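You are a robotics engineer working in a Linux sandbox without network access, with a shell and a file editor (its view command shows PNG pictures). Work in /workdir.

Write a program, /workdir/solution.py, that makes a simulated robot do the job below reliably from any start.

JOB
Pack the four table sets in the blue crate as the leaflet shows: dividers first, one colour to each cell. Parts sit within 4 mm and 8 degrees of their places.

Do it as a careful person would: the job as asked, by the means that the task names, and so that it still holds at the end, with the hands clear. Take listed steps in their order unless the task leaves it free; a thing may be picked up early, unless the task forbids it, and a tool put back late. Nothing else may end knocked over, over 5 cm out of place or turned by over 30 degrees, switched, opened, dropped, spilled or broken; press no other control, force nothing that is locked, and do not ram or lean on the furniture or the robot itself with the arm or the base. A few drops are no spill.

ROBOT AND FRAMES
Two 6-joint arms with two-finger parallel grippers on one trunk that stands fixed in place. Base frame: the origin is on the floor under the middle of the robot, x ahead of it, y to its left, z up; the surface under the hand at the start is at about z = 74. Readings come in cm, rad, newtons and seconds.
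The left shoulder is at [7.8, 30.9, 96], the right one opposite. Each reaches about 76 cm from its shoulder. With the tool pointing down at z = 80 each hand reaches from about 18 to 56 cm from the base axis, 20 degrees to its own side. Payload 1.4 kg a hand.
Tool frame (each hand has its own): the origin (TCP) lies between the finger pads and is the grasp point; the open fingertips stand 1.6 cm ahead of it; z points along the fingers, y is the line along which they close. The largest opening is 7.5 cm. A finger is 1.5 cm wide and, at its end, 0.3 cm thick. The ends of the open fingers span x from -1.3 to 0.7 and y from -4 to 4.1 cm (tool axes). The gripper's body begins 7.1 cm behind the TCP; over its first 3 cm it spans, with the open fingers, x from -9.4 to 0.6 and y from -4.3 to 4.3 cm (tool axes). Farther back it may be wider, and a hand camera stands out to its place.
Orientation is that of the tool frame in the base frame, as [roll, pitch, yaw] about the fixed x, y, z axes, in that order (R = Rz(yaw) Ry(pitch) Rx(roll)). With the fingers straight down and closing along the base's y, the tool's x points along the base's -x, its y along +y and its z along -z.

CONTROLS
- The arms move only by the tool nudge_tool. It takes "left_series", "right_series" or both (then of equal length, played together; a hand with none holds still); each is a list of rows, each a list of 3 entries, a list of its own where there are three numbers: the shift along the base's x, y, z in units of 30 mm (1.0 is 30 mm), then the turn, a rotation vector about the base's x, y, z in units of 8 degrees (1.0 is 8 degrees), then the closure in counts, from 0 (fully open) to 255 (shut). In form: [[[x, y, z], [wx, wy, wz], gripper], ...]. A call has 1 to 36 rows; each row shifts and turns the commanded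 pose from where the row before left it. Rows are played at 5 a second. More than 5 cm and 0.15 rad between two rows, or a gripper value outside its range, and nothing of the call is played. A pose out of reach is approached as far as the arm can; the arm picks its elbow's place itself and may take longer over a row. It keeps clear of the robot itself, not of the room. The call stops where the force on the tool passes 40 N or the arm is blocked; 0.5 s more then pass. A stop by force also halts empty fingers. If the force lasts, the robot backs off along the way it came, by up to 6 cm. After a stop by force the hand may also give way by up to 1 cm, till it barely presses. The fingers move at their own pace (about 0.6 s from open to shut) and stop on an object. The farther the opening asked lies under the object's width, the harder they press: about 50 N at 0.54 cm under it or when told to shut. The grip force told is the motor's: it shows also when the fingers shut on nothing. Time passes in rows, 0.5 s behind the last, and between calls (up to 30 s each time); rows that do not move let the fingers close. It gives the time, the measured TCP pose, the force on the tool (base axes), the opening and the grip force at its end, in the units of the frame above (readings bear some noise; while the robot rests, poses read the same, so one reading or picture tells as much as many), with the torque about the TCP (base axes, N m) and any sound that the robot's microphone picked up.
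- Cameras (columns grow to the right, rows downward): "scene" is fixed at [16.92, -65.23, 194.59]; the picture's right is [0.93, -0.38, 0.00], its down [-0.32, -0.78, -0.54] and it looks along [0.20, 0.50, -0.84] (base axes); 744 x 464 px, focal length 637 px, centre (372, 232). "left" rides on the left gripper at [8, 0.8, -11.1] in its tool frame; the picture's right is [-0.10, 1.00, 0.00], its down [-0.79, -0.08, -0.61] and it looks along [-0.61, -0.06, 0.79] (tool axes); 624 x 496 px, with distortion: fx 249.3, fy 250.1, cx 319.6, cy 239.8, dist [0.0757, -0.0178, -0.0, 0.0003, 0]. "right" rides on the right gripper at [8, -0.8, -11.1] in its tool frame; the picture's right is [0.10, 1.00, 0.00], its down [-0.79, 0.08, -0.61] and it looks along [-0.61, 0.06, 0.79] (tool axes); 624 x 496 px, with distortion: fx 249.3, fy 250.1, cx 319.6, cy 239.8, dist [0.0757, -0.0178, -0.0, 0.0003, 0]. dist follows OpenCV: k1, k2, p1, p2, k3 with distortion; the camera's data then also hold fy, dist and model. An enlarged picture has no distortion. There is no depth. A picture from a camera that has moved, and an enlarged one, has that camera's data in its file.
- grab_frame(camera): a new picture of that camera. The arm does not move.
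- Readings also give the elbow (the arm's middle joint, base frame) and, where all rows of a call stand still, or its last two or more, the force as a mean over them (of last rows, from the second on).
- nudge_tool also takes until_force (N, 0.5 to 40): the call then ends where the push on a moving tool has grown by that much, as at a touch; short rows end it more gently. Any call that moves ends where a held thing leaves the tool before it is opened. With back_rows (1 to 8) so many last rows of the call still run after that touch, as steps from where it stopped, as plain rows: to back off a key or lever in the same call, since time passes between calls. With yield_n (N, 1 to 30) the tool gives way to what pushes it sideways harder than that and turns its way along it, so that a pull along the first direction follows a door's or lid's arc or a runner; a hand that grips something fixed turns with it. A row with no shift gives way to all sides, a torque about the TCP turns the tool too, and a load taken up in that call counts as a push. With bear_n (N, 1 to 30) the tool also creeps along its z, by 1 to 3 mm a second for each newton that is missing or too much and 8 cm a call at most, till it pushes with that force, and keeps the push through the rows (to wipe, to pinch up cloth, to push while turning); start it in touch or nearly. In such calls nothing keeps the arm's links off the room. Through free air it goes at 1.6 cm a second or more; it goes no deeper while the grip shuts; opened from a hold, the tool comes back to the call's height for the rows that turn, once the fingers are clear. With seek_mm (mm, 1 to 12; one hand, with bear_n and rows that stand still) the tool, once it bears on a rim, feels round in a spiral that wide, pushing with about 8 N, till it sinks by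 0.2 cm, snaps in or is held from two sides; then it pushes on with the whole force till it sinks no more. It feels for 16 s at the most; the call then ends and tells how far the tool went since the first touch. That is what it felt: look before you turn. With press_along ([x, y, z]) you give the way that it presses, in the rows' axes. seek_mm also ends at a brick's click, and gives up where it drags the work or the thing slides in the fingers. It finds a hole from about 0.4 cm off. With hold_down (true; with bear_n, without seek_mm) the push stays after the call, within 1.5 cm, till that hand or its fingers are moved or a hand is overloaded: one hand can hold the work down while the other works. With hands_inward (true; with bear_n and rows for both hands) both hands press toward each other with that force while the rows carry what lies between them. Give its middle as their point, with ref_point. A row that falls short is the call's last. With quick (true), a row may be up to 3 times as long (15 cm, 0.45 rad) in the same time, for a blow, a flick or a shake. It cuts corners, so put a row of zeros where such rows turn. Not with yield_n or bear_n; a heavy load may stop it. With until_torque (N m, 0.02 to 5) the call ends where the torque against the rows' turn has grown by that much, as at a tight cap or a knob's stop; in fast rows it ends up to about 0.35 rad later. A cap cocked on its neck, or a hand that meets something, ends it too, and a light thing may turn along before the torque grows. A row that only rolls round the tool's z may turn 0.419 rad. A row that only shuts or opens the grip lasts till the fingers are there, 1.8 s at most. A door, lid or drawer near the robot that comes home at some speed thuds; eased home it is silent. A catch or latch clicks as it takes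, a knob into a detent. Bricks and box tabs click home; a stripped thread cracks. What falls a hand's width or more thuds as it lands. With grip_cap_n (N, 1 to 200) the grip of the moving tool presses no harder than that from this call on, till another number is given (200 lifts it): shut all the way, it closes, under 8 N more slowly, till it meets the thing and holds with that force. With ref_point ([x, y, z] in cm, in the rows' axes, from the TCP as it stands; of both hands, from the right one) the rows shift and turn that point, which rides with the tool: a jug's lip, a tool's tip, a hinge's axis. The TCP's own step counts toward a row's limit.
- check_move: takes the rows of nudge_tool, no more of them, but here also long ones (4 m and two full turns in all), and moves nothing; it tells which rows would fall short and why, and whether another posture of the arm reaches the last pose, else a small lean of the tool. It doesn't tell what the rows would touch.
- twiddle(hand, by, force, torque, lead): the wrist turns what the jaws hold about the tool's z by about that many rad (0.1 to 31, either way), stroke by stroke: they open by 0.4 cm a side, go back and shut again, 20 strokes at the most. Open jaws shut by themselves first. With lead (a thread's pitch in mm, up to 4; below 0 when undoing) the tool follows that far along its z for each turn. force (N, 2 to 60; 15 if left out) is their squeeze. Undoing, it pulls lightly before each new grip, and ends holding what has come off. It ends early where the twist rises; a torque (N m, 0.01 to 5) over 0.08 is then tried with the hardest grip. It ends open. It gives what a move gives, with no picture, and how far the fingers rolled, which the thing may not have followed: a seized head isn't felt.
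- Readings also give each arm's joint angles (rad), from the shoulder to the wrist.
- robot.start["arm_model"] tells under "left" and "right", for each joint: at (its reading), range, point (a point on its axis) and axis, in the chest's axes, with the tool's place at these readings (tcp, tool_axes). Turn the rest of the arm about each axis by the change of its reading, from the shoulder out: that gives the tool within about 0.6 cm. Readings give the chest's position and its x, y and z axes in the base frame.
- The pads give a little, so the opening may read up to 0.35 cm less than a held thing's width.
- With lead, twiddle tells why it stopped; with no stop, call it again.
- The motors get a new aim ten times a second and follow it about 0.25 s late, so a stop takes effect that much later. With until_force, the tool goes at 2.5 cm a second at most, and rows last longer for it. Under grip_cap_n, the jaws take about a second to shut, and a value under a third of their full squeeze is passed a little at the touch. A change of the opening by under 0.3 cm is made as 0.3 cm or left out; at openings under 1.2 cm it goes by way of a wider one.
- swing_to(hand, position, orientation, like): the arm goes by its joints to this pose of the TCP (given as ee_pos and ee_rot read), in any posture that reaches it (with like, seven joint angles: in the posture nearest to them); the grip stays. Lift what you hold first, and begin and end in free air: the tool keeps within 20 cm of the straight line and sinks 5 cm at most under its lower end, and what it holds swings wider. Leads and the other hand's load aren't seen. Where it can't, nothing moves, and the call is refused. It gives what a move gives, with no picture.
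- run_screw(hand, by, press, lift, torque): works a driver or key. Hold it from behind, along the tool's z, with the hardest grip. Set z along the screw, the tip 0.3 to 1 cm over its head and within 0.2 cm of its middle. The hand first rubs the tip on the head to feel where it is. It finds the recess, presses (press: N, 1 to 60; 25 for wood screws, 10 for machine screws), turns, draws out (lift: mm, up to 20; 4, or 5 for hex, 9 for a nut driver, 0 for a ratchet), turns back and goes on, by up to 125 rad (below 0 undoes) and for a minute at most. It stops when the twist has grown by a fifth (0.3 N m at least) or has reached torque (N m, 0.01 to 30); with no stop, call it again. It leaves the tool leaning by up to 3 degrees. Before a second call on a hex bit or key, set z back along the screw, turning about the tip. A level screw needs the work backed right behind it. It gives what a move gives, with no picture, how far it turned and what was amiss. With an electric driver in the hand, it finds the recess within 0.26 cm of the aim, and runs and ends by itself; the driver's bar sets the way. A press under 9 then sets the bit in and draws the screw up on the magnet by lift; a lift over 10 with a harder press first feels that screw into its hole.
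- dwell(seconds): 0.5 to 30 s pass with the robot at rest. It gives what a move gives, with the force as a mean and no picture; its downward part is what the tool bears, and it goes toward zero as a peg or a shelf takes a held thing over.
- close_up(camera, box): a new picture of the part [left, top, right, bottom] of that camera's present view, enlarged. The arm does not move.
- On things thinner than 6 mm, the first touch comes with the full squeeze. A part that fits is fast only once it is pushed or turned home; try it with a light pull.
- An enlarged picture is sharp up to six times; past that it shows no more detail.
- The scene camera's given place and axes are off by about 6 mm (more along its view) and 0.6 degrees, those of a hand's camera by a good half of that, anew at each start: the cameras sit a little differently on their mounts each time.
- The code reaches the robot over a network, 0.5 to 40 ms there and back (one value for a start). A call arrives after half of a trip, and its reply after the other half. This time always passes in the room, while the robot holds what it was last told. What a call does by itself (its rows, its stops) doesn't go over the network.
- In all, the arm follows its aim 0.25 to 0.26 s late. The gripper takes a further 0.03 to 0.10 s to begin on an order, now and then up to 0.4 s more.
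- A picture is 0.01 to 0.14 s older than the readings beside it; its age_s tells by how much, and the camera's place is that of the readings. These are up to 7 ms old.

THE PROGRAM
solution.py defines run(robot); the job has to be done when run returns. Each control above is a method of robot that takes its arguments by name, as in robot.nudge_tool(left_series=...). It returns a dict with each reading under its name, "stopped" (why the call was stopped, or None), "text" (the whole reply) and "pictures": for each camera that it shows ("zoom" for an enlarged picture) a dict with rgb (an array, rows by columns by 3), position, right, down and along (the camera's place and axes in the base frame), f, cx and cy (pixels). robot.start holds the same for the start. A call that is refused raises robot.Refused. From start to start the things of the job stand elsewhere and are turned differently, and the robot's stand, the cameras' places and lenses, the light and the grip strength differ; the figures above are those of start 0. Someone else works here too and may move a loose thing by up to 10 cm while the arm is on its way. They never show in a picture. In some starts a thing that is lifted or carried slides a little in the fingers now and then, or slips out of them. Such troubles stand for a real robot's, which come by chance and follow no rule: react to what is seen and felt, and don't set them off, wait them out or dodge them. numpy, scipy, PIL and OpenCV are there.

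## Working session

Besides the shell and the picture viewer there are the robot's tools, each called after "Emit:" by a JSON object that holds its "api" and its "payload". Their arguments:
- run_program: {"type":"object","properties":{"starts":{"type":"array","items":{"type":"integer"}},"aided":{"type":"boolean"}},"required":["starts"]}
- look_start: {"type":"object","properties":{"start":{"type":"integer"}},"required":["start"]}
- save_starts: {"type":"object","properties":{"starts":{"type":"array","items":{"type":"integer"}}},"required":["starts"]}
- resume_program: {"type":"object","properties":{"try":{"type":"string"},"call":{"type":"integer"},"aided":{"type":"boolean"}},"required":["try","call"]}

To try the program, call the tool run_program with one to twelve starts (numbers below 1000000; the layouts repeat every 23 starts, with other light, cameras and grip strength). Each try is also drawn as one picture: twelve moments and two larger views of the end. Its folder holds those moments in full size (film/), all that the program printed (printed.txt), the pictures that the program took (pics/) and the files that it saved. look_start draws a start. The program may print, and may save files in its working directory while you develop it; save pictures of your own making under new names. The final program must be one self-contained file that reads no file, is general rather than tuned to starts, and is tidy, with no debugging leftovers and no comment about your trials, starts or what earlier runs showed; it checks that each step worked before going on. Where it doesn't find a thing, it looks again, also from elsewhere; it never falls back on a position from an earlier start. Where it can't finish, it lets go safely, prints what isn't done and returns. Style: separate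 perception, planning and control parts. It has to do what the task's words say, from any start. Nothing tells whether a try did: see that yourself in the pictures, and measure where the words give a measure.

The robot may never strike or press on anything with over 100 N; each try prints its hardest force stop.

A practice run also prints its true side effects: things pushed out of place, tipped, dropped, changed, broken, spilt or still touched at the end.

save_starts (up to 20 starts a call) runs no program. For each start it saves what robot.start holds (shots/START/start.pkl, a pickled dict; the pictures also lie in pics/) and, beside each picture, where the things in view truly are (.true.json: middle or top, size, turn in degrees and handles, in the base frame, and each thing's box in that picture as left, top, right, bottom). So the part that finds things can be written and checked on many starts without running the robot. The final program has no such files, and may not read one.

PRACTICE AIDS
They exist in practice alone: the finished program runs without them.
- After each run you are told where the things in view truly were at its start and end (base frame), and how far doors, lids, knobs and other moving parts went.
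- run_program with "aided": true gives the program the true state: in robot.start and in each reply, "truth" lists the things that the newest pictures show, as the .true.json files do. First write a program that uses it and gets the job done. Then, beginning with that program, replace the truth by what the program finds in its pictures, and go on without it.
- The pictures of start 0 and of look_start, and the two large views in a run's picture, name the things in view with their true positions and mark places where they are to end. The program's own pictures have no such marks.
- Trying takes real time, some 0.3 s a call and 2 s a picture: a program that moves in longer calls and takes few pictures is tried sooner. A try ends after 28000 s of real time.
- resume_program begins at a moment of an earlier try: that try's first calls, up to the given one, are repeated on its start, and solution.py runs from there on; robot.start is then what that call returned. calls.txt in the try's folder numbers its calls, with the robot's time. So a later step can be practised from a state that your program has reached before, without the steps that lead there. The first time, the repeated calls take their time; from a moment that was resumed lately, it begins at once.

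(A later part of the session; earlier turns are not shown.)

View /workdir/dev/ar043.png

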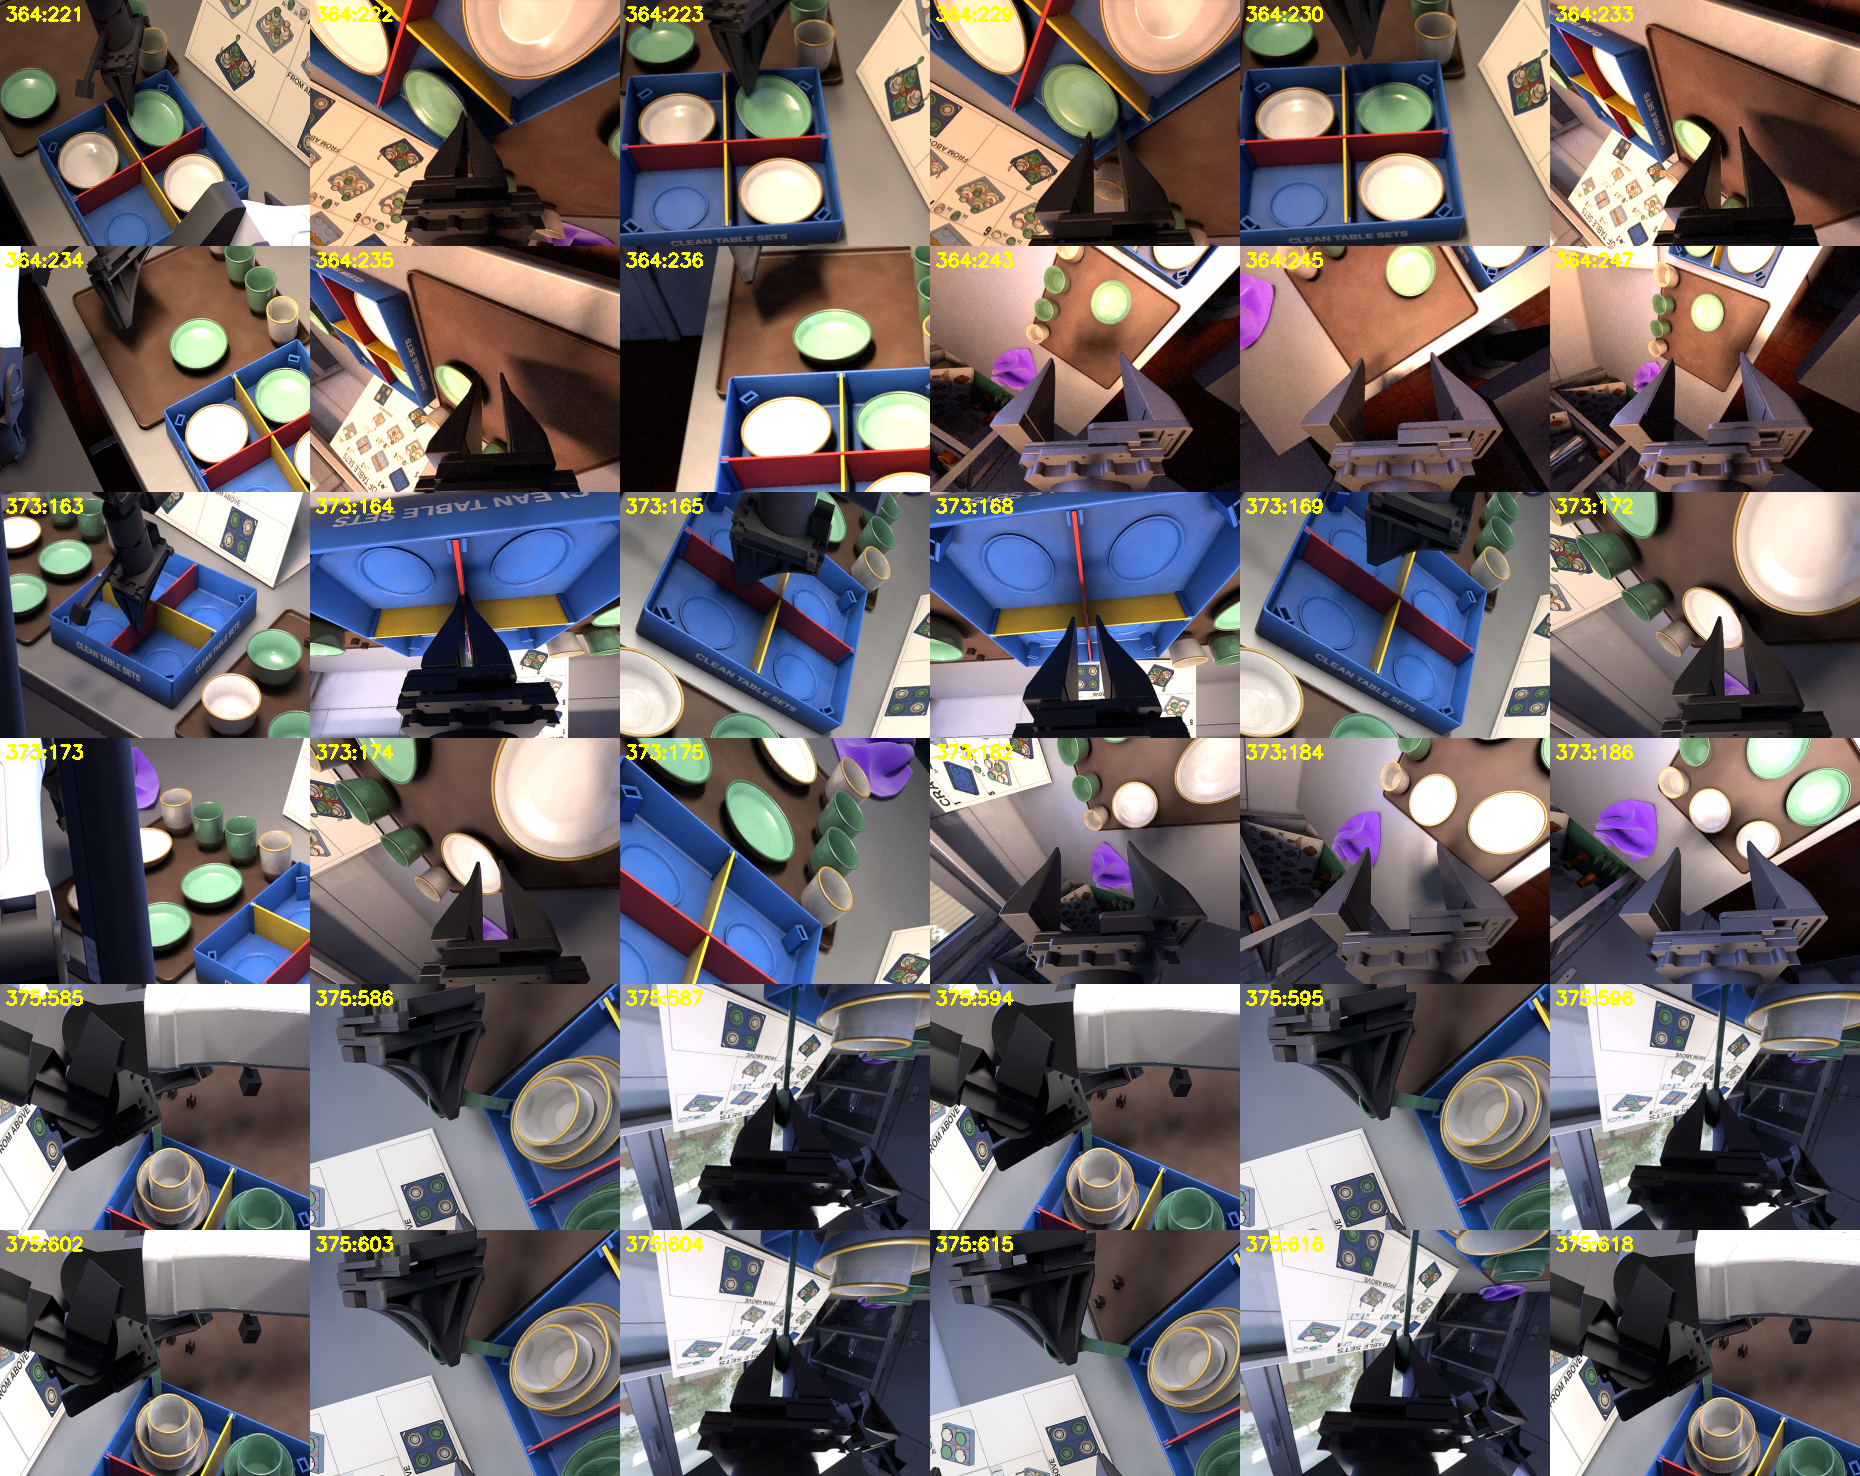

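```bash
cd /workdir && cmp solution.py runs/043_start367/solution.py && cmp solution.py final_v16.py && echo "solution.py is the version that ran"
```

```text
solution.py is the version that ran
```

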